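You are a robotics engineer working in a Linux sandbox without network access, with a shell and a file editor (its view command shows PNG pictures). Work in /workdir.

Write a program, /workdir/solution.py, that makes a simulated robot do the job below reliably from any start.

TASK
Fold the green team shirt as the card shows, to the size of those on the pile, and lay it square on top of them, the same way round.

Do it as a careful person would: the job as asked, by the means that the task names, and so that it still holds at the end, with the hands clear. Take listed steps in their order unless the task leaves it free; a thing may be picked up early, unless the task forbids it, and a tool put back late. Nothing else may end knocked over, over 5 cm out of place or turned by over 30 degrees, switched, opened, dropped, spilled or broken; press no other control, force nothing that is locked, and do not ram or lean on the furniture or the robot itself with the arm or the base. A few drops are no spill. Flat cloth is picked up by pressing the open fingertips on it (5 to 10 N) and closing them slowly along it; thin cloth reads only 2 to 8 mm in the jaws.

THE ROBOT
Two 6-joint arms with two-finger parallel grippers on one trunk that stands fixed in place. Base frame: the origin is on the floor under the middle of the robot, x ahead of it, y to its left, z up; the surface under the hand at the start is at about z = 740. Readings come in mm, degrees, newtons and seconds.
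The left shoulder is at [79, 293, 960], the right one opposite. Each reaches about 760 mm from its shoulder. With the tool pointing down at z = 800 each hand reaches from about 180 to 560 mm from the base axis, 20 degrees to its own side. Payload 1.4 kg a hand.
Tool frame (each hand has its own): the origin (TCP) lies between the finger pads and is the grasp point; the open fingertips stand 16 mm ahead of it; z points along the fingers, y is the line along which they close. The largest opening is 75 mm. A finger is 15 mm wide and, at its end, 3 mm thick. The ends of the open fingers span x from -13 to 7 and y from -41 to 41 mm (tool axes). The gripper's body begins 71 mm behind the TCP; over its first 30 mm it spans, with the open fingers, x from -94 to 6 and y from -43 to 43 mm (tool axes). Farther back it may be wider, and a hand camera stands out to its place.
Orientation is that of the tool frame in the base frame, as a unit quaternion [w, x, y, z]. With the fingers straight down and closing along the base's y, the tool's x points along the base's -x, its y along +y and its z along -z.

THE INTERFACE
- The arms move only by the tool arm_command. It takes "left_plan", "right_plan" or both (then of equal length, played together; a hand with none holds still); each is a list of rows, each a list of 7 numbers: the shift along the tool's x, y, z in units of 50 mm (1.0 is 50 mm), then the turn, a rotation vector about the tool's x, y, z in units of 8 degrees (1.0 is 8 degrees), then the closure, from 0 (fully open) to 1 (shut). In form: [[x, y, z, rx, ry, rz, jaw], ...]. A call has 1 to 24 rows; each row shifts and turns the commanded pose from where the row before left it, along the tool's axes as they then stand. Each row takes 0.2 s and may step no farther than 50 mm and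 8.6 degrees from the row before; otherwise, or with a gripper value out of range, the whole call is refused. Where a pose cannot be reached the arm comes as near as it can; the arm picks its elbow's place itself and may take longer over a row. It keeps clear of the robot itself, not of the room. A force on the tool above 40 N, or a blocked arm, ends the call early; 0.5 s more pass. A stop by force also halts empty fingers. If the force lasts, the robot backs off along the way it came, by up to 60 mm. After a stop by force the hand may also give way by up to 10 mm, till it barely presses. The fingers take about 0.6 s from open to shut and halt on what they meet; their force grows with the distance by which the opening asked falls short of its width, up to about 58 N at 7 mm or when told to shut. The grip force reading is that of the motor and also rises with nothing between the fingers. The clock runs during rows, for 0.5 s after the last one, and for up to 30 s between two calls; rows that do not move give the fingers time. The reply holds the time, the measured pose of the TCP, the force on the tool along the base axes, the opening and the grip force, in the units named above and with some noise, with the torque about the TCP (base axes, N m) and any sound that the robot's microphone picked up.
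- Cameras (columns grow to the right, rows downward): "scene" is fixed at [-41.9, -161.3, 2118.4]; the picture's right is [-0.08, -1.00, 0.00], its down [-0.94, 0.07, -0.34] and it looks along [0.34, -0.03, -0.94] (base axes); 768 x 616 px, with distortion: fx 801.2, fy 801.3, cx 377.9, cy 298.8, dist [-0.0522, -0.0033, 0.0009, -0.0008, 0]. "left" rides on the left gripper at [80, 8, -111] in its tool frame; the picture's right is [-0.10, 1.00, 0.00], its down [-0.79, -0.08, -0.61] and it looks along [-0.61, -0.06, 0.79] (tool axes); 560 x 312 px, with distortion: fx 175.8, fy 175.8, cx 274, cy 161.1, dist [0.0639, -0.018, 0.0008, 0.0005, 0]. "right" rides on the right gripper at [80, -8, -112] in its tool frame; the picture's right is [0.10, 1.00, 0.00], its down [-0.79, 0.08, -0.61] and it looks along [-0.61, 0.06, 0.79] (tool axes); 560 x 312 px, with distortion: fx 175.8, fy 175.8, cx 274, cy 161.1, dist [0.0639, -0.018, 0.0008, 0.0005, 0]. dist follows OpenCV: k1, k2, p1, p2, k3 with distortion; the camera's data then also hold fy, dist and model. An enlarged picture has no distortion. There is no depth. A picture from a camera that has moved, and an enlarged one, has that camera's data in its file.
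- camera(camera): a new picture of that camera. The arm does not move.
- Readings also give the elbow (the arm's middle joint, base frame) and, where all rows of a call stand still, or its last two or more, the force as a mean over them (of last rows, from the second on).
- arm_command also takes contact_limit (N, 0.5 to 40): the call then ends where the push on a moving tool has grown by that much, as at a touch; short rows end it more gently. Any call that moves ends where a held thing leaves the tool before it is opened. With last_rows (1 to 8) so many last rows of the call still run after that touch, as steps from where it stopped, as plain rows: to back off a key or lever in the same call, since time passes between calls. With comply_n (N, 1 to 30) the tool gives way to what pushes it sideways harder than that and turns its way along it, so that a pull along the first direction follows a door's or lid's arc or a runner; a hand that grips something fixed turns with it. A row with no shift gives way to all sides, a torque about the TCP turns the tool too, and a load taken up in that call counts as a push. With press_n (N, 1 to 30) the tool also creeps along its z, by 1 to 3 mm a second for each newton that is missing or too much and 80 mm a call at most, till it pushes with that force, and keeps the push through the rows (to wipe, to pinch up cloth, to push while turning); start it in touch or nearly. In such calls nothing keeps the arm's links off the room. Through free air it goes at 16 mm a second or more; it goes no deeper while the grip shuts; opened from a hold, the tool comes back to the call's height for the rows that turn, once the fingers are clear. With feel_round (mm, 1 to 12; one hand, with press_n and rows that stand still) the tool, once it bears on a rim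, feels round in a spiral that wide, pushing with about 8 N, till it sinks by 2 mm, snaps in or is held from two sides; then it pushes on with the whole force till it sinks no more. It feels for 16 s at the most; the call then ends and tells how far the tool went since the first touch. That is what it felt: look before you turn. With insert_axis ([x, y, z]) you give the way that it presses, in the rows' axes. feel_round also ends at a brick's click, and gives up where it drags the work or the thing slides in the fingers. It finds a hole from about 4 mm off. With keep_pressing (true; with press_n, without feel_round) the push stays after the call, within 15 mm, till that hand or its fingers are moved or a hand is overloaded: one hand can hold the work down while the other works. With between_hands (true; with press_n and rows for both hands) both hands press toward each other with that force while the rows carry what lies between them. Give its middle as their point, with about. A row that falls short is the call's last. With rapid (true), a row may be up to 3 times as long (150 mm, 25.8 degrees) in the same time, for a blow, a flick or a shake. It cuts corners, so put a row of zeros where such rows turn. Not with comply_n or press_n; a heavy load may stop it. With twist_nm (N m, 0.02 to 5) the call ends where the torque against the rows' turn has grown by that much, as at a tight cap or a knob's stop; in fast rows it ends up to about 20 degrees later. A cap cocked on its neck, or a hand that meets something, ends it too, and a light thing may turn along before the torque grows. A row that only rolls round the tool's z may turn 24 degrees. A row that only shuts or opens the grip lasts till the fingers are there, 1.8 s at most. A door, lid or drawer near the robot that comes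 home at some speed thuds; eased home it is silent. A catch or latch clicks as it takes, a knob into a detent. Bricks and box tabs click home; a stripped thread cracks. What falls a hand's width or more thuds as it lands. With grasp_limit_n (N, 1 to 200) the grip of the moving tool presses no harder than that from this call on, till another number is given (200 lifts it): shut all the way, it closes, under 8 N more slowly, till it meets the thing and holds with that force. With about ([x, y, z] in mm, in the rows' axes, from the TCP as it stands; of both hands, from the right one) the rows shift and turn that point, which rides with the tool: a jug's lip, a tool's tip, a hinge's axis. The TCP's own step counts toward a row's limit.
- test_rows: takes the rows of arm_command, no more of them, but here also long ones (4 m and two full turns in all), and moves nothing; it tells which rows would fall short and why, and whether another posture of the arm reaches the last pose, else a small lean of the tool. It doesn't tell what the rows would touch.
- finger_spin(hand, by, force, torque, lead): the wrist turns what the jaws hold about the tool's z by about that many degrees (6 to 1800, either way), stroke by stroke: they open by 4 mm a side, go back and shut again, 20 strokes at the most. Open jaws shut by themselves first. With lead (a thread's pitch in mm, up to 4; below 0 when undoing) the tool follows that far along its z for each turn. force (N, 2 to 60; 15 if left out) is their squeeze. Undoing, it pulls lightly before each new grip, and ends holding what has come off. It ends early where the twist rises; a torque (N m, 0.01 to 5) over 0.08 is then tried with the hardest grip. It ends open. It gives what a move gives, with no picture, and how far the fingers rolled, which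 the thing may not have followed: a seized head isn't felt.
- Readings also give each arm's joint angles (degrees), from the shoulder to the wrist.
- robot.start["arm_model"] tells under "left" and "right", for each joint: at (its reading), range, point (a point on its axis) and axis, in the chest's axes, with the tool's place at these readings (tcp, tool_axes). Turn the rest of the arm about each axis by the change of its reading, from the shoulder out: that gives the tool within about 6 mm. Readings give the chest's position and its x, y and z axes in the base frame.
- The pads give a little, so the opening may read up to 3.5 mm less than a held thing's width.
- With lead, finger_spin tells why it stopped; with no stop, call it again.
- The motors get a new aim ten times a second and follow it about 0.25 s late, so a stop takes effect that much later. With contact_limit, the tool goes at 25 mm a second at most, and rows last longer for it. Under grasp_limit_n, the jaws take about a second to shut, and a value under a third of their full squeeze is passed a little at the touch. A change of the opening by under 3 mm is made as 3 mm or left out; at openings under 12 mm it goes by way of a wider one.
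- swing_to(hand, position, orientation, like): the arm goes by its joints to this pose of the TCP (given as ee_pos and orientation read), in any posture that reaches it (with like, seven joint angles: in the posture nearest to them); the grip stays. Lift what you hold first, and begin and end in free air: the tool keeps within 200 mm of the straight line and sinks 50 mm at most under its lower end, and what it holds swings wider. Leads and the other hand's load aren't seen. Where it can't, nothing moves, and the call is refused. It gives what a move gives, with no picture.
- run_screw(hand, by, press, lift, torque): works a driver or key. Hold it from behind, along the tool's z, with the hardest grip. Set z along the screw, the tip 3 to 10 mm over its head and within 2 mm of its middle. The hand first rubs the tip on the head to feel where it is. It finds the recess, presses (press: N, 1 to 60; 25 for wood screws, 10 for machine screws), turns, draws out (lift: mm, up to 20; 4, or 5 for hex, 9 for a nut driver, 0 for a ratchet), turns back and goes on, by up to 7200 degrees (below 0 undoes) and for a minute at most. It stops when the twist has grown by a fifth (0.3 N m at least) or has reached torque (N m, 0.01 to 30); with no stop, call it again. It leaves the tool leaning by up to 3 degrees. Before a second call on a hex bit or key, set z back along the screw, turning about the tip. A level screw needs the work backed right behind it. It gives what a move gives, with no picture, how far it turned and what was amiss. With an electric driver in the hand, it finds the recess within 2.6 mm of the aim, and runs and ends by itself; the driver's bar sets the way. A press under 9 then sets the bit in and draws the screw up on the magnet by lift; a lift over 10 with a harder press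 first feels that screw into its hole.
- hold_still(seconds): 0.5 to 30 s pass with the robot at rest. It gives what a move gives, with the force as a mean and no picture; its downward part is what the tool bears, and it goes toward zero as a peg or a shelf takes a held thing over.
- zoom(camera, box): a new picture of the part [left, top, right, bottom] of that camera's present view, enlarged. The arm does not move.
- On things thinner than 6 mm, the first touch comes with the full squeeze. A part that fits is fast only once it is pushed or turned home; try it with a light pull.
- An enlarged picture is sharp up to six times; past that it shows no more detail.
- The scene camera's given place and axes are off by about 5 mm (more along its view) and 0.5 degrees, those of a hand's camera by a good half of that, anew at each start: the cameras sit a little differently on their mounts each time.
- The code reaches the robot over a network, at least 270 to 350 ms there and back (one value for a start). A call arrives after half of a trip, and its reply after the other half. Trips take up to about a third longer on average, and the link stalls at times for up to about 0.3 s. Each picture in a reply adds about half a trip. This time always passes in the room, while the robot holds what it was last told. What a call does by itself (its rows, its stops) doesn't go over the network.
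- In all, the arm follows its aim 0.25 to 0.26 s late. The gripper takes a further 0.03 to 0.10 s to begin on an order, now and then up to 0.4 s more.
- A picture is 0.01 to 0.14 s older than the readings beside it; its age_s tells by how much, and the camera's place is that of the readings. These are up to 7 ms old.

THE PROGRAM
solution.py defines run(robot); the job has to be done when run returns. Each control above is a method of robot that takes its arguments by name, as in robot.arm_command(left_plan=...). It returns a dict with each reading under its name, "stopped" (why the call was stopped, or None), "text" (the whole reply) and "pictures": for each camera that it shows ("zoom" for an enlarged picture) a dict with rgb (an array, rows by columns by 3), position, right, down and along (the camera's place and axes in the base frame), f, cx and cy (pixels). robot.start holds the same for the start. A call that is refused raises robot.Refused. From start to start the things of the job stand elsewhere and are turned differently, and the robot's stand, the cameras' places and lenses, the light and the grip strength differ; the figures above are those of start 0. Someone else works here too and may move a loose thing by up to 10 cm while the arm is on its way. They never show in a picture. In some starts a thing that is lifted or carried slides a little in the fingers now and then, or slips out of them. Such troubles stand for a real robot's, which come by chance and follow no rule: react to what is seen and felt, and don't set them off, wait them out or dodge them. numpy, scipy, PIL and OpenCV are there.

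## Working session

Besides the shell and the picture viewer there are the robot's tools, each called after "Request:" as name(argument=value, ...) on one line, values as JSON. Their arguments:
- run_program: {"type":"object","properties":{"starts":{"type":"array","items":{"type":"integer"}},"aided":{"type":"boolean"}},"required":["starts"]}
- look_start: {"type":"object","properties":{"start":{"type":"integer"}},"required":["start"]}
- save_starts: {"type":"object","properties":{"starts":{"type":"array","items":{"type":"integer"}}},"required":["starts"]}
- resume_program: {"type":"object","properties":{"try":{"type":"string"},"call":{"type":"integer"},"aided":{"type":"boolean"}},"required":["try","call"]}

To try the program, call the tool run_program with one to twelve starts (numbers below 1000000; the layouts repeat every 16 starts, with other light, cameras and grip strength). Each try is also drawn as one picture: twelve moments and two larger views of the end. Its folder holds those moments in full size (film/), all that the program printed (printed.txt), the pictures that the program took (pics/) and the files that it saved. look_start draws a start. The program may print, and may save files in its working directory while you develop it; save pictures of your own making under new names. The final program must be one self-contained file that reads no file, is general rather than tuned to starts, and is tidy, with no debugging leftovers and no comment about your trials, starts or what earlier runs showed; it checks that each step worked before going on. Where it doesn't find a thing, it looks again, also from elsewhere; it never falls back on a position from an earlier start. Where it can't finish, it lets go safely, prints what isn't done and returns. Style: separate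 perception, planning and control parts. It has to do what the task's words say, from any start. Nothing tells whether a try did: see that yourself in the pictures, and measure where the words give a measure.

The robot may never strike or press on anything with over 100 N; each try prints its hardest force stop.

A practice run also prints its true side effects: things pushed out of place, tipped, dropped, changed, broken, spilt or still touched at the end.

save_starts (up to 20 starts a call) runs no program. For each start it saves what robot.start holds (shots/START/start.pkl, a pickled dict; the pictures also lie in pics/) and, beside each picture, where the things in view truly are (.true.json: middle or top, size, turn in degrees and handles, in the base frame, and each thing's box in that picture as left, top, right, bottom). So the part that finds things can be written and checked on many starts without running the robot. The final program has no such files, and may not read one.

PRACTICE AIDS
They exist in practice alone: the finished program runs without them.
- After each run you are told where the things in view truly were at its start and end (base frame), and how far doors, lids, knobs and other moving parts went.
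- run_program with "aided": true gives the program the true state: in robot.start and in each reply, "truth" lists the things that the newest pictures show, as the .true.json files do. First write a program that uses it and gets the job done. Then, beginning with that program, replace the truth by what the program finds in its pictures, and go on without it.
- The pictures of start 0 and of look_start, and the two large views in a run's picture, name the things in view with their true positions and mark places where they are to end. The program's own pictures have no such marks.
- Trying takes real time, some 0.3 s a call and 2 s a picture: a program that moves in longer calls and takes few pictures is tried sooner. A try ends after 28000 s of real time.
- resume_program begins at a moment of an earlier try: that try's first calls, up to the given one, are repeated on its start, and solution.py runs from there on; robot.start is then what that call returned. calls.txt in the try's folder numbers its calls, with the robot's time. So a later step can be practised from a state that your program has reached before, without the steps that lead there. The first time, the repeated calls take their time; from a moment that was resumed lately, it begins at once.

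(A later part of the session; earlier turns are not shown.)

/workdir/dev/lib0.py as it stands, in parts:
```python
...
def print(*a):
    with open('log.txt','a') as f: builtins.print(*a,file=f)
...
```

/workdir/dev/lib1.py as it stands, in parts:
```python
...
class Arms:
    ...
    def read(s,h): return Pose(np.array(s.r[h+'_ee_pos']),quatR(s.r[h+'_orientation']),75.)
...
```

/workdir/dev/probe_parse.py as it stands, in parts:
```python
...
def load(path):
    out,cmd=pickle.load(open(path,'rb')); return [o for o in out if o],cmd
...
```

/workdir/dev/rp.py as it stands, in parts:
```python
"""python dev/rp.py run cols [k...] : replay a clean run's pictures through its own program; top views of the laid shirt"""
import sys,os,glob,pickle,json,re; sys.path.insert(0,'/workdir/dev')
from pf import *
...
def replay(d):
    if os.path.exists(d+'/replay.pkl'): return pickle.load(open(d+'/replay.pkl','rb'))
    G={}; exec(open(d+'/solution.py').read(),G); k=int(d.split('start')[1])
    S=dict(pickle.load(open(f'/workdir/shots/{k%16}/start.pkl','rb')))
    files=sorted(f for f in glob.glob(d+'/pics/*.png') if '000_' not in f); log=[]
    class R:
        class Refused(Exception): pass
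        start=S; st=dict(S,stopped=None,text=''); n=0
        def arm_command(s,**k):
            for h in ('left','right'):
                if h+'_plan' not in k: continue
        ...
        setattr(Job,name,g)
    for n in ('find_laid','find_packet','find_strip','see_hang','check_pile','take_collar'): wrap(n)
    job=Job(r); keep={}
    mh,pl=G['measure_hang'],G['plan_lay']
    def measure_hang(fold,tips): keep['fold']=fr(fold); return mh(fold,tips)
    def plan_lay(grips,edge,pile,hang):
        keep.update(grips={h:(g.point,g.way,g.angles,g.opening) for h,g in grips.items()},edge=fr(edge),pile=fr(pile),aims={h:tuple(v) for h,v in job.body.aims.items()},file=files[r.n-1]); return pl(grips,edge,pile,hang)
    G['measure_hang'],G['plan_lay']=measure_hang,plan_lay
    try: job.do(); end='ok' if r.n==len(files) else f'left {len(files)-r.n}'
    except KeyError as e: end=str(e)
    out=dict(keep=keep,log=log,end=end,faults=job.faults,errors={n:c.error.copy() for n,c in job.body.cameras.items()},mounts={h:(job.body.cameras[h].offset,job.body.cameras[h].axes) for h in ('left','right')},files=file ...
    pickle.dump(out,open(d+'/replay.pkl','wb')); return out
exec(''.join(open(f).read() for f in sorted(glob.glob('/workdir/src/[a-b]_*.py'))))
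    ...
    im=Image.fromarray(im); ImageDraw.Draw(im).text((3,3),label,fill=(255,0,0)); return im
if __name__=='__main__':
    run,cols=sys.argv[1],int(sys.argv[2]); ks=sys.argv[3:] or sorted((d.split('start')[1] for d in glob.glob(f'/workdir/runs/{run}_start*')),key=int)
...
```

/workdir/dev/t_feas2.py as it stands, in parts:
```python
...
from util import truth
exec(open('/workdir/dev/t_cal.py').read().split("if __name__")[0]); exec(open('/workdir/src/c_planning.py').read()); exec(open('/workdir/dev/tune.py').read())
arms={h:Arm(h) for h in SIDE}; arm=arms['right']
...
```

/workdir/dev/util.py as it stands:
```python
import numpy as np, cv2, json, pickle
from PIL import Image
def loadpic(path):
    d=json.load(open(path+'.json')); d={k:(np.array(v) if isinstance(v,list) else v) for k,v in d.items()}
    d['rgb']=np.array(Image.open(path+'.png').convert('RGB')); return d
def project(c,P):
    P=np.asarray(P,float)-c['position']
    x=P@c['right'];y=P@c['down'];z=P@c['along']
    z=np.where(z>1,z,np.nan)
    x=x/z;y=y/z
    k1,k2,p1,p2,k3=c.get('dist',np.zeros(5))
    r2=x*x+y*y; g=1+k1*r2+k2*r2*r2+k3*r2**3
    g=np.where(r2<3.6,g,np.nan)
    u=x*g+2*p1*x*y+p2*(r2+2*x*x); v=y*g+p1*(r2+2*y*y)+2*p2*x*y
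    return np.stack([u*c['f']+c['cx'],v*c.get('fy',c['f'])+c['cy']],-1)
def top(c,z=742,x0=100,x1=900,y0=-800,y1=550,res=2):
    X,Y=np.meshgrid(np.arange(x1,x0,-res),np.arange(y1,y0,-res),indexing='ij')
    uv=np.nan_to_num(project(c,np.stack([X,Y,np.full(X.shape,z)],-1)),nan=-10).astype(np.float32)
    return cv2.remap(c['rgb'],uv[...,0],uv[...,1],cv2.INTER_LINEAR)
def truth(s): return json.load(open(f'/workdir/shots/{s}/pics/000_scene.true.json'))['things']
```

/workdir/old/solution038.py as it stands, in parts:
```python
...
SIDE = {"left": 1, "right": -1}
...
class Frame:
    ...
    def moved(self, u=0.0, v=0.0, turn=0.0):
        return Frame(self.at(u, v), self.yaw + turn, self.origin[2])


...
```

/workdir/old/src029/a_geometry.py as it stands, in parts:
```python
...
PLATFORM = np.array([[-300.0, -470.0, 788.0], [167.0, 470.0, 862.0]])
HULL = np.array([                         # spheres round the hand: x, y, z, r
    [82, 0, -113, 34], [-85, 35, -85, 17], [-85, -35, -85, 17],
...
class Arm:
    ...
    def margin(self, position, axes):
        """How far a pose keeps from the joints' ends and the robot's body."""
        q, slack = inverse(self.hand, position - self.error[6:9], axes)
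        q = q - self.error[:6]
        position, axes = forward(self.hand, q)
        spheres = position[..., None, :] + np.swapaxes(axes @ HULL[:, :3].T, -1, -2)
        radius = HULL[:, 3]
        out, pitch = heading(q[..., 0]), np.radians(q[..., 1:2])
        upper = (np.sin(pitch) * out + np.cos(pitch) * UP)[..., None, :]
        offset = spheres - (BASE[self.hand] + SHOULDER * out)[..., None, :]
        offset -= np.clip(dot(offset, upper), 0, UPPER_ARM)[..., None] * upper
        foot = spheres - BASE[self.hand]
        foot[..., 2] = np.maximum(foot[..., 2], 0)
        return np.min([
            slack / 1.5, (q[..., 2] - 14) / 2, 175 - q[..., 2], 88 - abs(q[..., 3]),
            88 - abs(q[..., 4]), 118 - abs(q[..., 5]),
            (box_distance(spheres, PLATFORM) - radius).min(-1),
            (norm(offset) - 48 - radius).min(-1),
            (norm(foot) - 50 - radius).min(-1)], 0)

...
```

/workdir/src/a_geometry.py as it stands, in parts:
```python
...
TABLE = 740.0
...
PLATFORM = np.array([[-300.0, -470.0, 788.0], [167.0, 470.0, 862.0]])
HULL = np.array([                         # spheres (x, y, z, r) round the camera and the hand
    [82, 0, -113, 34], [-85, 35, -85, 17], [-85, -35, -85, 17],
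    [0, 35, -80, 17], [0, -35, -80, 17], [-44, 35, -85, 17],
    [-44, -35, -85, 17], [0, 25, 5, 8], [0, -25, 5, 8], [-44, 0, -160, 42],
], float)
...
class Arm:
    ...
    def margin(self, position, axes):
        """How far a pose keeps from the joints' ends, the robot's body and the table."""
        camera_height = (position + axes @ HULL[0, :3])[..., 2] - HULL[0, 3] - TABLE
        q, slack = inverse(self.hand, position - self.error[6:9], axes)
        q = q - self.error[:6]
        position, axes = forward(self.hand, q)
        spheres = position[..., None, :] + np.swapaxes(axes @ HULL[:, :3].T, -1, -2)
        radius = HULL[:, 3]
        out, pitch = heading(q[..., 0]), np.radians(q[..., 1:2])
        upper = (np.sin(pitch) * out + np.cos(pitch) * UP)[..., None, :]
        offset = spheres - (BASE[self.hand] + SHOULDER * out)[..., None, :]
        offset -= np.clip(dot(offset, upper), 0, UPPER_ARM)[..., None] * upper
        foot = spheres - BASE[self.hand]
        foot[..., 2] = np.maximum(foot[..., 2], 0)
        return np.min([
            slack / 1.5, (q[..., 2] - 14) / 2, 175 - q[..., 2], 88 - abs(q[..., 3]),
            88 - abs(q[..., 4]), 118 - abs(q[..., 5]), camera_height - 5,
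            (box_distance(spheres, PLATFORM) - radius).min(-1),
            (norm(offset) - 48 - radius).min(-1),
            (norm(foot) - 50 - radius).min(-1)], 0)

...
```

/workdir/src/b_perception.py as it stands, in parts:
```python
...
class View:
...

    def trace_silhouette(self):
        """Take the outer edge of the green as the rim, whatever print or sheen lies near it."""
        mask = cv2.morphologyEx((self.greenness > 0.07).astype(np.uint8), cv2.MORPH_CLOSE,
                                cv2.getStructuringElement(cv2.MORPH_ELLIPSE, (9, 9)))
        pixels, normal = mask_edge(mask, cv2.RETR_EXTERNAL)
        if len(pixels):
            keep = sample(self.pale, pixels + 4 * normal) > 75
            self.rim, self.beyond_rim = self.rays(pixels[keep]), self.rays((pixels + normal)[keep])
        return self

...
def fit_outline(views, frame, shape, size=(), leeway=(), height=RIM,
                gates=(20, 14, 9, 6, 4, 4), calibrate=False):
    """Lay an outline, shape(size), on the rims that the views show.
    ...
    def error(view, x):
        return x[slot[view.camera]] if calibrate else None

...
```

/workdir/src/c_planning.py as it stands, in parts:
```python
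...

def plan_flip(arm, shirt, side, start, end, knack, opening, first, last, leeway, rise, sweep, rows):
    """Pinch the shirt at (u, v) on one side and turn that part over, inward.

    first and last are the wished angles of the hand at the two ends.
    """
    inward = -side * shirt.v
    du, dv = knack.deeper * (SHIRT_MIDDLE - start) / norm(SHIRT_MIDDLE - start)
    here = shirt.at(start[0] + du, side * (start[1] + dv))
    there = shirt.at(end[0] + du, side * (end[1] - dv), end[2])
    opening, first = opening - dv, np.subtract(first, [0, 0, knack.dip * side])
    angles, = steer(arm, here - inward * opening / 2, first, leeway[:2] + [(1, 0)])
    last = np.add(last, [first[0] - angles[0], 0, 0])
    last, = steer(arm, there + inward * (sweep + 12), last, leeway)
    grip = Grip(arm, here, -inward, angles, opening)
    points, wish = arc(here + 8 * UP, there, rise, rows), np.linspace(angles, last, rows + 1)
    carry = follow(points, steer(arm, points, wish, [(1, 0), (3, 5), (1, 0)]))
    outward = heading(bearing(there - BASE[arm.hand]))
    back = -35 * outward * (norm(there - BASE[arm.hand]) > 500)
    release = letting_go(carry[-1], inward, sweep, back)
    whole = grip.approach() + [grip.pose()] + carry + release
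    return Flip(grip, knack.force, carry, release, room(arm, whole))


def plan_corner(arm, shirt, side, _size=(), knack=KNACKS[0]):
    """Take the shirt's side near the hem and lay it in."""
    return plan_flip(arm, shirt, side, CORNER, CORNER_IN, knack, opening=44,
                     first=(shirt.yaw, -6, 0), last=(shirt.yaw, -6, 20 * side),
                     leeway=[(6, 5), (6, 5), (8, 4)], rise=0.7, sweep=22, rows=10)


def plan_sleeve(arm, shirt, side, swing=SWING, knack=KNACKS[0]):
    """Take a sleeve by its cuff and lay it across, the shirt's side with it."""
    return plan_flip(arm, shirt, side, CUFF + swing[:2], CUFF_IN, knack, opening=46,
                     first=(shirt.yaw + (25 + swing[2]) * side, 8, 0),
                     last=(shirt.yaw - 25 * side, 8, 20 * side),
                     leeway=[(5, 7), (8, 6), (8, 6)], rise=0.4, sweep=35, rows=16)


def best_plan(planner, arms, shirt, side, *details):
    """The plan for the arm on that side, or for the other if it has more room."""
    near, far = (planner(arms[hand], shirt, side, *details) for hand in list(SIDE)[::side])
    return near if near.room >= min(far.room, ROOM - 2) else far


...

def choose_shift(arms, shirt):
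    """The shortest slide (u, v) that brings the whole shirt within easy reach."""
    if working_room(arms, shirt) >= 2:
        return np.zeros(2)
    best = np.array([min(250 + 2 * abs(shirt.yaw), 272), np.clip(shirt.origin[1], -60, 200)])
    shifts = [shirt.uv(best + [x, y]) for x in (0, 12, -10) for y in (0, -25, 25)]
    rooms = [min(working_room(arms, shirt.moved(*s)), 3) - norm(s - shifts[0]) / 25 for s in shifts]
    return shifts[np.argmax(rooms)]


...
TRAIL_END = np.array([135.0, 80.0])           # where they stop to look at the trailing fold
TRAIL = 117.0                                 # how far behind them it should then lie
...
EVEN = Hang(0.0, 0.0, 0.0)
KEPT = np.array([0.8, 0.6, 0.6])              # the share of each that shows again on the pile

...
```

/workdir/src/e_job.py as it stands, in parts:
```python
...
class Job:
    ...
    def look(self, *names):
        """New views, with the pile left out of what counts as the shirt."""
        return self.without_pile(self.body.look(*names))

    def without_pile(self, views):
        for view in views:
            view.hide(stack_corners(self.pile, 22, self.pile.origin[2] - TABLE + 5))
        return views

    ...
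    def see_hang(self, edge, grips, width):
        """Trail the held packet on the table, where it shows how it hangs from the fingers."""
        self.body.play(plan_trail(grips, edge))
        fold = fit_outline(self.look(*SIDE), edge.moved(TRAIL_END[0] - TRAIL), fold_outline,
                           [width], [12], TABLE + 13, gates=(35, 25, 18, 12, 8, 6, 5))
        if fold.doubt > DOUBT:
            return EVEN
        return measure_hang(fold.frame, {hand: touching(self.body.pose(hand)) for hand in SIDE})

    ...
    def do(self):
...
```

```bash
cd /workdir; python - <<'EOF'
p='src/a_geometry.py'; s=open(p).read()
s=s.replace('''        """How far a pose keeps from the joints' ends, the robot's body and the table."""
        camera_height = (position + axes @ HULL[0, :3])[..., 2] - HULL[0, 3] - TABLE
''','''        """How far a pose keeps from the joints' ends and the robot's body."""
''').replace(" camera_height - 5,\n","\n").replace("# spheres (x, y, z, r) round the camera and the hand","# spheres round the hand: x, y, z, r")
open(p,'w').write(s)
EOF
cat > /tmp/w5.py <<'EOF'
import sys; sys.path.insert(0,'/workdir/dev')
src=open('/workdir/dev/rp.py').read().split("if __name__")[0]
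src=src.replace("    if os.path.exists(d+'/replay.pkl'): return pickle.load(open(d+'/replay.pkl','rb'))\n","").replace("pickle.dump(out,open(d+'/replay.pkl','wb')); ","")
src=src.replace("    try: job.do()","""    bp,cs=G['best_plan'],G['choose_shift']; keep['sl']=[]; keep['cs']=[]
    def best_plan(planner,arms,shirt,side,*de):
        if de and planner.__name__=='plan_sleeve': keep['sl'].append((fr(shirt),side,de[0]))
        return bp(planner,arms,shirt,side,*de)
    def choose_shift(arms,shirt): s=cs(arms,shirt); keep['cs'].append((fr(shirt),s)); return s
    def stop(*a): raise KeyError('x')
    G['best_plan']=best_plan; G['choose_shift']=choose_shift; Job.fold_hem=stop
    try: job.do()""")
exec(src)
D=sorted(glob.glob('/workdir/runs/038_start*'))+sorted(glob.glob('/workdir/runs/029_start*'))
O=Pool(4).map(replay,D); pickle.dump(dict(zip(D,O)),open('/tmp/w5.pkl','wb'))
EOF
OMP_NUM_THREADS=1 python /tmp/w5.py
cat > /tmp/w6.py <<'EOF'
import pickle,glob,numpy as np
from multiprocessing import Pool
S=''.join(open(f).read() for f in sorted(glob.glob('/workdir/src/[a-c]_*.py')))
A={}; exec(S,A); B={}; exec(S.replace("leeway=[(5, 7), (8, 6), (8, 6)]","leeway=[(5, 7), (8, 4), (8, 6)]"),B)
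O=pickle.load(open('/tmp/w5.pkl','rb'))
def f(d):
    o=O[d]; out=f'{d[-3:]} {int(d[-3:])%16}'
    for G in (A,B):
        arms={h:G['Arm'](h) for h in('left','right')}
        for h in arms: arms[h].error[:]=o['errors'][h]
        out+='\n    shift '+str([G['choose_shift'](arms,G['Frame'](*s)).round().tolist() for s,_ in o['keep']['cs']])
        for sh,side,sw in o['keep']['sl']:
            P=[G['plan_sleeve'](a,G['Frame'](*sh),side,sw) for a in arms.values()]; p=G['best_plan'](G['plan_sleeve'],arms,G['Frame'](*sh),side,sw)
            out+=f"  | {side} {p.grip.arm.hand[0]} ang {p.grip.angles.round().tolist()} room {[round(q.room) for q in P]}"
    return out
print('\n'.join(Pool(4).map(f,list(O))))
EOF
time OMP_NUM_THREADS=1 python /tmp/w6.py
```

```text
428 12
    shift [[-27.0, 0.0], [0.0, 0.0]]  | 1 l ang [44.0, 16.0, -2.0] room [9, -8]  | -1 r ang [-34.0, 16.0, 2.0] room [-5, 14]
    shift [[-27.0, 0.0], [0.0, 0.0]]  | 1 l ang [44.0, 16.0, -2.0] room [9, -50]  | -1 r ang [-34.0, 16.0, 2.0] room [-45, 9]
429 13
    shift [[29.0, -3.0], [0.0, 0.0]]  | 1 l ang [43.0, 8.0, -2.0] room [11, -26]  | -1 r ang [-30.0, 24.0, 2.0] room [9, 9]
    shift [[29.0, -3.0], [0.0, 0.0]]  | 1 l ang [43.0, 8.0, -2.0] room [11, -67]  | -1 r ang [-30.0, 24.0, 2.0] room [-32, 8]
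430 14
    shift [[0.0, 0.0]]  | 1 l ang [43.0, 8.0, -2.0] room [8, -79]  | -1 l ang [-26.0, 48.0, 2.0] room [10, -2]  | -1 r ang [-21.0, 32.0, 2.0] room [10, 9]
    shift [[0.0, 0.0]]  | 1 l ang [43.0, 8.0, -2.0] room [8, -120]  | -1 l ang [-36.0, 40.0, 2.0] room [6, -13]  | -1 l ang [-36.0, 40.0, 2.0] room [5, -3]
431 15
    shift [[71.0, -1.0], [0.0, 0.0]]  | 1 l ang [39.0, 8.0, -2.0] room [9, -1]  | -1 r ang [-33.0, 8.0, 2.0] room [8, 11]
    shift [[71.0, -1.0], [0.0, 0.0]]  | 1 l ang [39.0, 8.0, -2.0] room [9, -42]  | -1 r ang [-33.0, 8.0, 2.0] room [-27, 11]
432 0
    shift [[0.0, 0.0]]  | 1 l ang [39.0, 8.0, -2.0] room [12, -27]  | -1 r ang [-35.0, 8.0, 2.0] room [9, 10]
    shift [[0.0, 0.0]]  | 1 l ang [39.0, 8.0, -2.0] room [12, -67]  | -1 r ang [-35.0, 8.0, 2.0] room [-5, 9]
433 1
    shift [[0.0, 0.0]]  | 1 l ang [37.0, 16.0, -2.0] room [10, -65]  | -1 r ang [-30.0, 16.0, 2.0] room [8, 8]
    shift [[0.0, 0.0]]  | 1 l ang [37.0, 16.0, -2.0] room [10, -107]  | -1 l ang [-40.0, 40.0, 2.0] room [7, -3]
434 2
    shift [[83.0, 8.0], [0.0, 0.0]]  | 1 l ang [36.0, 24.0, -2.0] room [9, 8]  | -1 r ang [-42.0, 8.0, 2.0] room [-17, 9]
    shift [[83.0, 8.0], [0.0, 0.0]]  | 1 l ang [36.0, 24.0, -2.0] room [8, -30]  | -1 r ang [-42.0, 8.0, 2.0] room [-57, 9]
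435 3
    shift [[0.0, 0.0]]  | 1 l ang [39.0, 8.0, -2.0] room [9, -29]  | -1 r ang [-31.0, 16.0, 2.0] room [8, 12]
    shift [[0.0, 0.0]]  | 1 l ang [39.0, 8.0, -2.0] room [9, -70]  | -1 r ang [-31.0, 16.0, 2.0] room [-20, 11]
436 4
    shift [[53.0, -11.0], [0.0, 0.0]]  | 1 l ang [48.0, 8.0, -2.0] room [11, -23]  | -1 r ang [-24.0, 32.0, 2.0] room [8, 12]
    shift [[53.0, -11.0], [0.0, 0.0]]  | 1 l ang [48.0, 8.0, -2.0] room [11, -65]  | -1 r ang [-24.0, 32.0, 2.0] room [-28, 8]
437 5
    shift [[64.0, -5.0], [0.0, 0.0]]  | 1 l ang [43.0, 8.0, -2.0] room [8, -70]  | -1 r ang [-31.0, 32.0, 2.0] room [14, 8]
    shift [[64.0, -5.0], [0.0, 0.0]]  | 1 l ang [43.0, 8.0, -2.0] room [8, -109]  | -1 l ang [-36.0, 40.0, 2.0] room [8, 6]
438 6
    shift [[43.0, 4.0], [0.0, 0.0]]  | 1 l ang [30.0, 16.0, -2.0] room [9, -30]  | -1 r ang [-42.0, 8.0, 2.0] room [9, 9]
    shift [[43.0, 4.0], [0.0, 0.0]]  | 1 l ang [30.0, 16.0, -2.0] room [9, -72]  | -1 r ang [-42.0, 8.0, 2.0] room [-13, 14]
442 10
    shift [[29.0, -8.0], [0.0, 0.0]]  | 1 l ang [53.0, 8.0, -2.0] room [13, -24]  | -1 r ang [-19.0, 32.0, 2.0] room [8, 10]
    shift [[29.0, -8.0], [0.0, 0.0]]  | 1 l ang [53.0, 8.0, -2.0] room [13, -66]  | -1 r ang [-19.0, 32.0, 2.0] room [-28, 9]
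400 0
    shift [[0.0, 0.0]]  | 1 l ang [38.0, 8.0, -2.0] room [15, -28]  | -1 r ang [-33.0, 8.0, 2.0] room [13, 10]
    shift [[0.0, 0.0]]  | 1 l ang [38.0, 8.0, -2.0] room [15, -70]  | -1 r ang [-33.0, 8.0, 2.0] room [-6, 10]
401 1
    shift [[0.0, 0.0]]  | 1 l ang [34.0, 16.0, -2.0] room [9, -70]  | -1 r ang [-33.0, 24.0, 2.0] room [8, 10]
    shift [[0.0, 0.0]]  | 1 l ang [34.0, 16.0, -2.0] room [9, -111]  | -1 r ang [-33.0, 24.0, 2.0] room [2, 7]
402 2
    shift [[80.0, 8.0], [0.0, 0.0]]  | 1 l ang [35.0, 16.0, -2.0] room [8, 9]  | -1 r ang [-41.0, 8.0, 2.0] room [-3, 14]
    shift [[80.0, 8.0], [0.0, 0.0]]  | 1 l ang [35.0, 16.0, -2.0] room [8, -24]  | -1 r ang [-41.0, 8.0, 2.0] room [-45, 14]
403 3
    shift [[0.0, 0.0]]  | 1 l ang [37.0, 8.0, -2.0] room [9, -27]  | -1 r ang [-29.0, 16.0, 2.0] room [8, 12]
    shift [[0.0, 0.0]]  | 1 l ang [37.0, 8.0, -2.0] room [9, -68]  | -1 r ang [-29.0, 16.0, 2.0] room [-25, 10]
404 4
    shift [[56.0, -12.0], [0.0, 0.0]]  | 1 l ang [51.0, 8.0, -2.0] room [11, -38]  | -1 r ang [-19.0, 32.0, 2.0] room [9, 9]
    shift [[56.0, -12.0], [0.0, 0.0]]  | 1 l ang [51.0, 8.0, -2.0] room [11, -78]  | -1 r ang [-19.0, 32.0, 2.0] room [-26, 8]
405 5
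    shift [[62.0, -5.0], [0.0, 0.0]]  | 1 l ang [41.0, 8.0, -2.0] room [12, -61]  | -1 r ang [-30.0, 24.0, 2.0] room [8, 11]
    shift [[62.0, -5.0], [0.0, 0.0]]  | 1 l ang [41.0, 8.0, -2.0] room [12, -102]  | -1 r ang [-30.0, 24.0, 2.0] room [8, 6]
406 6
    shift [[40.0, 4.0], [22.0, 2.0], [0.0, 0.0]]  | 1 l ang [34.0, 16.0, -2.0] room [10, -24]  | -1 r ang [-40.0, 8.0, 2.0] room [8, 8]
    shift [[40.0, 4.0], [22.0, 2.0], [0.0, 0.0]]  | 1 l ang [34.0, 16.0, -2.0] room [10, -66]  | -1 r ang [-40.0, 8.0, 2.0] room [-8, 14]
407 7
    shift [[82.0, 0.0], [0.0, 0.0]]  | 1 l ang [27.0, 24.0, -2.0] room [8, -96]  | -1 l ang [-43.0, 32.0, 2.0] room [12, -5]
    shift [[82.0, 0.0], [0.0, 0.0]]  | 1 l ang [27.0, 24.0, -2.0] room [8, -137]  | -1 l ang [-43.0, 32.0, 2.0] room [12, -15]
408 8
    shift [[0.0, 0.0]]  | 1 l ang [44.0, 16.0, -2.0] room [12, -51]  | -1 r ang [-35.0, 32.0, 2.0] room [9, 9]
    shift [[0.0, 0.0]]  | 1 l ang [44.0, 16.0, -2.0] room [12, -93]  | -1 r ang [-35.0, 32.0, 2.0] room [-21, 9]
409 9
    shift [[0.0, 0.0]]  | 1 l ang [27.0, 32.0, -2.0] room [10, -98]  | -1 l ang [-44.0, 40.0, 2.0] room [18, -7]
    shift [[0.0, 0.0]]  | 1 l ang [27.0, 32.0, -2.0] room [10, -139]  | -1 l ang [-44.0, 40.0, 2.0] room [18, -16]
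410 10
    shift [[29.0, -8.0], [0.0, 0.0]]  | 1 l ang [53.0, 8.0, -2.0] room [12, -24]  | -1 r ang [-17.0, 32.0, 2.0] room [3, 10]
    shift [[29.0, -8.0], [0.0, 0.0]]  | 1 l ang [53.0, 8.0, -2.0] room [12, -66]  | -1 r ang [-17.0, 32.0, 2.0] room [-39, 9]
411 11
    shift [[63.0, 4.0], [0.0, 0.0]]  | 1 l ang [41.0, 8.0, -2.0] room [8, 9]  | -1 r ang [-38.0, 8.0, 2.0] room [-19, 10]
    shift [[63.0, 4.0], [0.0, 0.0]]  | 1 l ang [41.0, 8.0, -2.0] room [8, -4]  | -1 r ang [-38.0, 8.0, 2.0] room [-59, 10]
real	0m17.159s
user	0m30.635s
sys	0m1.666s
```

```bash
cd /workdir; python - <<'EOF'
p='src/c_planning.py'; s=open(p).read()
s=s.replace('''def plan_flip(arm, shirt, side, start, end, knack, opening, first, last, leeway, rise, sweep, rows):
    """Pinch the shirt at (u, v) on one side and turn that part over, inward.

    first and last are the wished angles of the hand at the two ends.
    """''','''def plan_flip(arm, shirt, side, start, end, knack, opening, first, last,
              first_leeway, last_leeway, rise, sweep, rows):
    """Pinch the shirt at (u, v) on one side and turn that part over, inward.

    first and last are the wished angles of the hand at the two ends.
    """''')
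s=s.replace("first, leeway[:2] + [(1, 0)])","first, first_leeway)").replace("(sweep + 12), last, leeway)","(sweep + 12), last, last_leeway)")
s=s.replace('''                     leeway=[(6, 5), (6, 5), (8, 4)], rise=0.7, sweep=22, rows=10)''','''                     first_leeway=[(6, 5), (6, 5), (1, 0)], last_leeway=[(6, 5), (6, 5), (8, 4)],
                     rise=0.7, sweep=22, rows=10)''')
s=s.replace('''                     leeway=[(5, 7), (8, 6), (8, 6)], rise=0.4, sweep=35, rows=16)''','''                     first_leeway=[(5, 7), (8, 4), (1, 0)], last_leeway=[(5, 7), (8, 6), (8, 6)],
                     rise=0.4, sweep=35, rows=16)''')
s=s.replace("KEPT = np.array([0.8, 0.6, 0.6])","KEPT = np.array([0.7, 0.6, 0.6])")
open(p,'w').write(s)
p='src/e_job.py'; s=open(p).read()
s=s.replace('''        fold = fit_outline(self.look(*SIDE), edge.moved(TRAIL_END[0] - TRAIL), fold_outline,
                           [width], [12], TABLE + 13, gates=(35, 25, 18, 12, 8, 6, 5))
''','''        views = self.without_pile([view.by_silhouette() for view in self.body.look(*SIDE)])
        fold = fit_outline(views, edge.moved(TRAIL_END[0] - TRAIL), fold_outline,
                           [width], [12], TABLE + 13, gates=(35, 25, 18, 12, 8, 6, 5))
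''')
open(p,'w').write(s)
p='src/b_perception.py'; s=open(p).read()
s=s.replace('''    def trace_silhouette(self):
        """Take the outer edge of the green as the rim, whatever print or sheen lies near it."""''','''    def by_silhouette(self):
        """This view with the outer edge of the green as its rim, past any print or sheen."""''')
open(p,'w').write(s)
EOF
cat src/[a-e]_*.py > /tmp/new.py; diff old/solution038.py /tmp/new.py; awk 'length>100' /tmp/new.py; python -m pyflakes /tmp/new.py 2>&1 | head
sed -i 's/^A={}; exec(S,A); B={}.*/A={}; exec(S,A); B=A/; s/for G in (A,B)/for G in (A,)/' /tmp/w6.py; OMP_NUM_THREADS=1 python /tmp/w6.py | paste - - | cut -c1-230
```

```text
273a274,285
> def mask_edge(mask, mode):
>     """Pixels along the long contours of a mask, and their outward normals."""
>     contours = cv2.findContours(mask, mode, cv2.CHAIN_APPROX_NONE)[0]
>     contours = [c[::3, 0] for c in contours if len(c) > 60]
>     if not contours:
>         return np.zeros((0, 2)), np.zeros((0, 2))
>     pixels = np.concatenate(contours).astype(np.float32)
>     soft = cv2.GaussianBlur(mask.astype(np.float32), (0, 0), 1.5)
>     normal = -stacked(*[sample(cv2.Sobel(soft, -1, *d), pixels) for d in ((1, 0), (0, 1))])
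>     return pixels, normal / (norm(normal)[:, None] + 1e-9)
> 
> 
334,337c346,347
<         mask = self.cloth.astype(np.uint8)
<         contours = cv2.findContours(mask, cv2.RETR_LIST, cv2.CHAIN_APPROX_NONE)[0]
<         contours = [c[::3, 0] for c in contours if len(c) > 60]
<         if not contours:
---
>         pixels, normal = mask_edge(self.cloth.astype(np.uint8), cv2.RETR_LIST)
>         if len(pixels) == 0:
339,342d348
<         pixels = np.concatenate(contours).astype(np.float32)
<         soft = cv2.GaussianBlur(mask.astype(np.float32), (0, 0), 1.5)
<         normal = -stacked(*[sample(cv2.Sobel(soft, -1, *d), pixels) for d in ((1, 0), (0, 1))])
<         normal /= norm(normal)[:, None] + 1e-9
352a359,368
>     def by_silhouette(self):
>         """This view with the outer edge of the green as its rim, past any print or sheen."""
>         mask = cv2.morphologyEx((self.greenness > 0.07).astype(np.uint8), cv2.MORPH_CLOSE,
>                                 cv2.getStructuringElement(cv2.MORPH_ELLIPSE, (9, 9)))
>         pixels, normal = mask_edge(mask, cv2.RETR_EXTERNAL)
>         if len(pixels):
>             keep = sample(self.pale, pixels + 4 * normal) > 75
>             self.rim, self.beyond_rim = self.rays(pixels[keep]), self.rays((pixels + normal)[keep])
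>         return self
> 
763c779,780
< def plan_flip(arm, shirt, side, start, end, knack, opening, first, last, leeway, rise, sweep, rows):
---
> def plan_flip(arm, shirt, side, start, end, knack, opening, first, last,
>               first_leeway, last_leeway, rise, sweep, rows):
773c790
<     angles, = steer(arm, here - inward * opening / 2, first, leeway[:2] + [(1, 0)])
---
>     angles, = steer(arm, here - inward * opening / 2, first, first_leeway)
775c792
<     last, = steer(arm, there + inward * (sweep + 12), last, leeway)
---
>     last, = steer(arm, there + inward * (sweep + 12), last, last_leeway)
790c807,808
<                      leeway=[(6, 5), (6, 5), (8, 4)], rise=0.7, sweep=22, rows=10)
---
>                      first_leeway=[(6, 5), (6, 5), (1, 0)], last_leeway=[(6, 5), (6, 5), (8, 4)],
>                      rise=0.7, sweep=22, rows=10)
798c816,817
<                      leeway=[(5, 7), (8, 6), (8, 6)], rise=0.4, sweep=35, rows=16)
---
>                      first_leeway=[(5, 7), (8, 4), (1, 0)], last_leeway=[(5, 7), (8, 6), (8, 6)],
>                      rise=0.4, sweep=35, rows=16)
953c972
< KEPT = np.array([0.8, 0.6, 0.6])              # the share of each that shows again on the pile
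---
> KEPT = np.array([0.7, 0.6, 0.6])              # the share of each that shows again on the pile
1573c1592,1593
<         fold = fit_outline(self.look(*SIDE), edge.moved(TRAIL_END[0] - TRAIL), fold_outline,
---
>         views = self.without_pile([view.by_silhouette() for view in self.body.look(*SIDE)])
>         fold = fit_outline(views, edge.moved(TRAIL_END[0] - TRAIL), fold_outline,
python3.13: No module named pyflakes
428 12	    shift [[-27.0, 0.0], [0.0, 0.0]]  | 1 l ang [44.0, 16.0, -2.0] room [9, -50]  | -1 r ang [-34.0, 16.0, 2.0] room [-45, 14]
429 13	    shift [[29.0, -3.0], [0.0, 0.0]]  | 1 l ang [43.0, 8.0, -2.0] room [11, -67]  | -1 r ang [-30.0, 24.0, 2.0] room [-32, 9]
430 14	    shift [[0.0, 0.0]]  | 1 l ang [43.0, 8.0, -2.0] room [8, -120]  | -1 l ang [-36.0, 40.0, 2.0] room [6, -2]  | -1 r ang [-21.0, 32.0, 2.0] room [5, 9]
431 15	    shift [[71.0, -1.0], [0.0, 0.0]]  | 1 l ang [39.0, 8.0, -2.0] room [9, -42]  | -1 r ang [-33.0, 8.0, 2.0] room [-27, 11]
432 0	    shift [[0.0, 0.0]]  | 1 l ang [39.0, 8.0, -2.0] room [12, -67]  | -1 r ang [-35.0, 8.0, 2.0] room [-5, 10]
433 1	    shift [[0.0, 0.0]]  | 1 l ang [37.0, 16.0, -2.0] room [10, -107]  | -1 r ang [-30.0, 16.0, 2.0] room [7, 8]
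434 2	    shift [[83.0, 8.0], [0.0, 0.0]]  | 1 l ang [36.0, 24.0, -2.0] room [9, -30]  | -1 r ang [-42.0, 8.0, 2.0] room [-57, 9]
435 3	    shift [[0.0, 0.0]]  | 1 l ang [39.0, 8.0, -2.0] room [9, -70]  | -1 r ang [-31.0, 16.0, 2.0] room [-20, 12]
436 4	    shift [[53.0, -11.0], [0.0, 0.0]]  | 1 l ang [48.0, 8.0, -2.0] room [11, -65]  | -1 r ang [-24.0, 32.0, 2.0] room [-28, 12]
437 5	    shift [[64.0, -5.0], [0.0, 0.0]]  | 1 l ang [43.0, 8.0, -2.0] room [8, -109]  | -1 r ang [-31.0, 32.0, 2.0] room [8, 8]
438 6	    shift [[43.0, 4.0], [0.0, 0.0]]  | 1 l ang [30.0, 16.0, -2.0] room [9, -72]  | -1 r ang [-42.0, 8.0, 2.0] room [-13, 9]
442 10	    shift [[29.0, -8.0], [0.0, 0.0]]  | 1 l ang [53.0, 8.0, -2.0] room [13, -66]  | -1 r ang [-19.0, 32.0, 2.0] room [-28, 10]
400 0	    shift [[0.0, 0.0]]  | 1 l ang [38.0, 8.0, -2.0] room [15, -70]  | -1 r ang [-33.0, 8.0, 2.0] room [-6, 10]
401 1	    shift [[0.0, 0.0]]  | 1 l ang [34.0, 16.0, -2.0] room [9, -111]  | -1 r ang [-33.0, 24.0, 2.0] room [2, 10]
402 2	    shift [[80.0, 8.0], [0.0, 0.0]]  | 1 l ang [35.0, 16.0, -2.0] room [8, -24]  | -1 r ang [-41.0, 8.0, 2.0] room [-45, 14]
403 3	    shift [[0.0, 0.0]]  | 1 l ang [37.0, 8.0, -2.0] room [9, -68]  | -1 r ang [-29.0, 16.0, 2.0] room [-25, 12]
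404 4	    shift [[56.0, -12.0], [0.0, 0.0]]  | 1 l ang [51.0, 8.0, -2.0] room [11, -78]  | -1 r ang [-19.0, 32.0, 2.0] room [-26, 9]
405 5	    shift [[62.0, -5.0], [0.0, 0.0]]  | 1 l ang [41.0, 8.0, -2.0] room [12, -102]  | -1 r ang [-30.0, 24.0, 2.0] room [8, 11]
406 6	    shift [[40.0, 4.0], [22.0, 2.0], [0.0, 0.0]]  | 1 l ang [34.0, 16.0, -2.0] room [10, -66]  | -1 r ang [-40.0, 8.0, 2.0] room [-8, 8]
407 7	    shift [[82.0, 0.0], [0.0, 0.0]]  | 1 l ang [27.0, 24.0, -2.0] room [8, -137]  | -1 l ang [-43.0, 32.0, 2.0] room [12, -5]
408 8	    shift [[0.0, 0.0]]  | 1 l ang [44.0, 16.0, -2.0] room [12, -93]  | -1 r ang [-35.0, 32.0, 2.0] room [-21, 9]
409 9	    shift [[0.0, 0.0]]  | 1 l ang [27.0, 32.0, -2.0] room [10, -139]  | -1 l ang [-44.0, 40.0, 2.0] room [18, -7]
410 10	    shift [[29.0, -8.0], [0.0, 0.0]]  | 1 l ang [53.0, 8.0, -2.0] room [12, -66]  | -1 r ang [-17.0, 32.0, 2.0] room [-39, 10]
411 11	    shift [[63.0, 4.0], [0.0, 0.0]]  | 1 l ang [41.0, 8.0, -2.0] room [8, -4]  | -1 r ang [-38.0, 8.0, 2.0] room [-59, 10]
```

```bash
cd /workdir; cat dev/build.sh; sed -n 1,200p dev/sim.py | head -120; cat dev/x6.py dev/x8.py | head -80
```

```text
#!/bin/bash
cd /workdir; cat src/[a-e]_*.py dev/tune.py dev/hooks.py "$@" > solution.py; python -c "import ast;ast.parse(open('solution.py').read())"
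"""Kinematic dry run: renders flat outlines for the cameras, checks rows."""
import sys,os,pickle,json,numpy as np,cv2
sys.path.insert(0,'/workdir/dev')
from scipy.spatial.transform import Rotation
from util import truth
os.makedirs('/tmp/dry',exist_ok=True); os.chdir('/tmp/dry')
def dry(k):
    os.environ['START']=str(k); G={}; exec(open('/workdir/solution.py').read(),G); Frame=G['Frame']; T=truth(k%16)
    S=pickle.load(open(f'/workdir/shots/{k%16}/start.pkl','rb')); t=max(T[1:],key=lambda x:x['centre'][2]); pile=Frame(t['centre'],t['yaw']+90,802); shirt=G['true_frame'](T[0])
    class R:
        class Refused(Exception): pass
        start=S; st=dict(S,stopped=None,text='')
        def arm_command(s,**k):
            for h in ('left','right'):
                if h+'_plan' not in k: continue
                rows=k[h+'_plan']; assert 1<=len(rows)<=24; q=s.st[h+'_orientation']; A=Rotation.from_quat([*q[1:],q[0]]); p=np.array(s.st[h+'_ee_pos'])
                for r in rows:
                    assert np.linalg.norm(r[:3])<=1 and np.linalg.norm(r[3:6])<=1.07 and 0<=r[6]<=1
                    p=p+A.apply(np.array(r[:3])*50); A=A*Rotation.from_rotvec(np.radians(r[3:6])*8)
                    m=G['Arm'](h).margin(p,A.as_matrix())
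                    if m<0: G['log']('   !!margin',h,p.round(),round(m))
                q=A.as_quat(); s.st=dict(s.st); s.st[h+'_ee_pos']=p; s.st[h+'_orientation']=[q[3],*q[:3]]; s.st[h+'_opening']=max(6,75*(1-r[6]))
            return s.st
        def test_rows(s,**k): return {'text':'every row is in reach'}
        def camera(s,camera): return S
        def zoom(s,**k): return S
    Job=G['Job']; Fit=G['Fit']
    def find_pile(s,v): s.pile=s.pile or pile; return True
    Job.find_pile=find_pile
    G['search']=lambda seen,o,yaws,near,radius:((shirt if radius>400 else Frame(near,np.mean(yaws))),1.)
    G['fit_outline']=lambda v,f,shape,size=(),*a,**k:Fit(f,np.array(size,float),1.)
    cnt=[0]
    def cov(v,f,c,s):
        cnt[0]+=1; return [1,1,0,1,0,0][(cnt[0]-1)%6] if cnt[0]<=13 else 0
    G['covered']=cov; G['juts_out']=lambda *a:False; G['bare_area']=lambda *a,**k:0; G['locate_print']=lambda v,h,near,*a,**k:Frame(Frame(near,G['D'].yaw).at(-17,1),G['D'].yaw,830)
    lp=Job.look_at_print
    def look_at_print(s,p,h): G['D'].yaw=p.yaw; return lp(s,p,h)
    Job.look_at_print=look_at_print
    G['log']('==== start',k); G['run'](R())
if os.path.exists('log.txt'): os.remove('log.txt')
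for k in sys.argv[1:]: dry(int(k))
_te=Body.take_edge
def take_edge(s,edge,bite,*a):
    r=_te(s,edge,bite,*a)
    if bite.tilt: D.edge=edge
    return r
Body.take_edge=take_edge
_look=Job.look
def look(s,*n):
    r=_look(s,*n)
    if len(n)==2: log('  peeled c%d'%D.n,D.truth and local(D.edge,D.truth))
    return r
Job.look=look
_mh=measure_hang
def measure_hang(fold,tips):
    h=_mh(fold,tips); log('  HANG c%d'%D.n,np.array(h),'true',D.truth and local(fold,D.truth,'corners')); return h
_fp=Job.find_pile
def find_pile(s,views):
    k=s.pile; r=_fp(s,views)
    if len(views)==1: log('  GLANCE',r,k.uv(s.pile.origin),round(wrap(s.pile.yaw-k.yaw),1))
    return r
Job.find_pile=find_pile
```

```bash
cd /workdir; dev/build.sh dev/x6.py dev/x8.py; OMP_NUM_THREADS=1 timeout 500 python dev/sim.py 0 7 14 2>&1 | grep -E "====|!!|Not done|lies folded|Error|Trace|Letting" | head -30; grep -E "====|!!|Not done|Error" /tmp/dry/log.txt | head -20; cat src/[a-e]_*.py > solution.py; cmp solution.py /tmp/new.py && echo clean; cp solution.py old/solution039.py
```

```text
The shirt lies folded on the pile.
The shirt lies folded on the pile.
The shirt lies folded on the pile.
==== start 0
==== start 7
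==== start 14
clean
```

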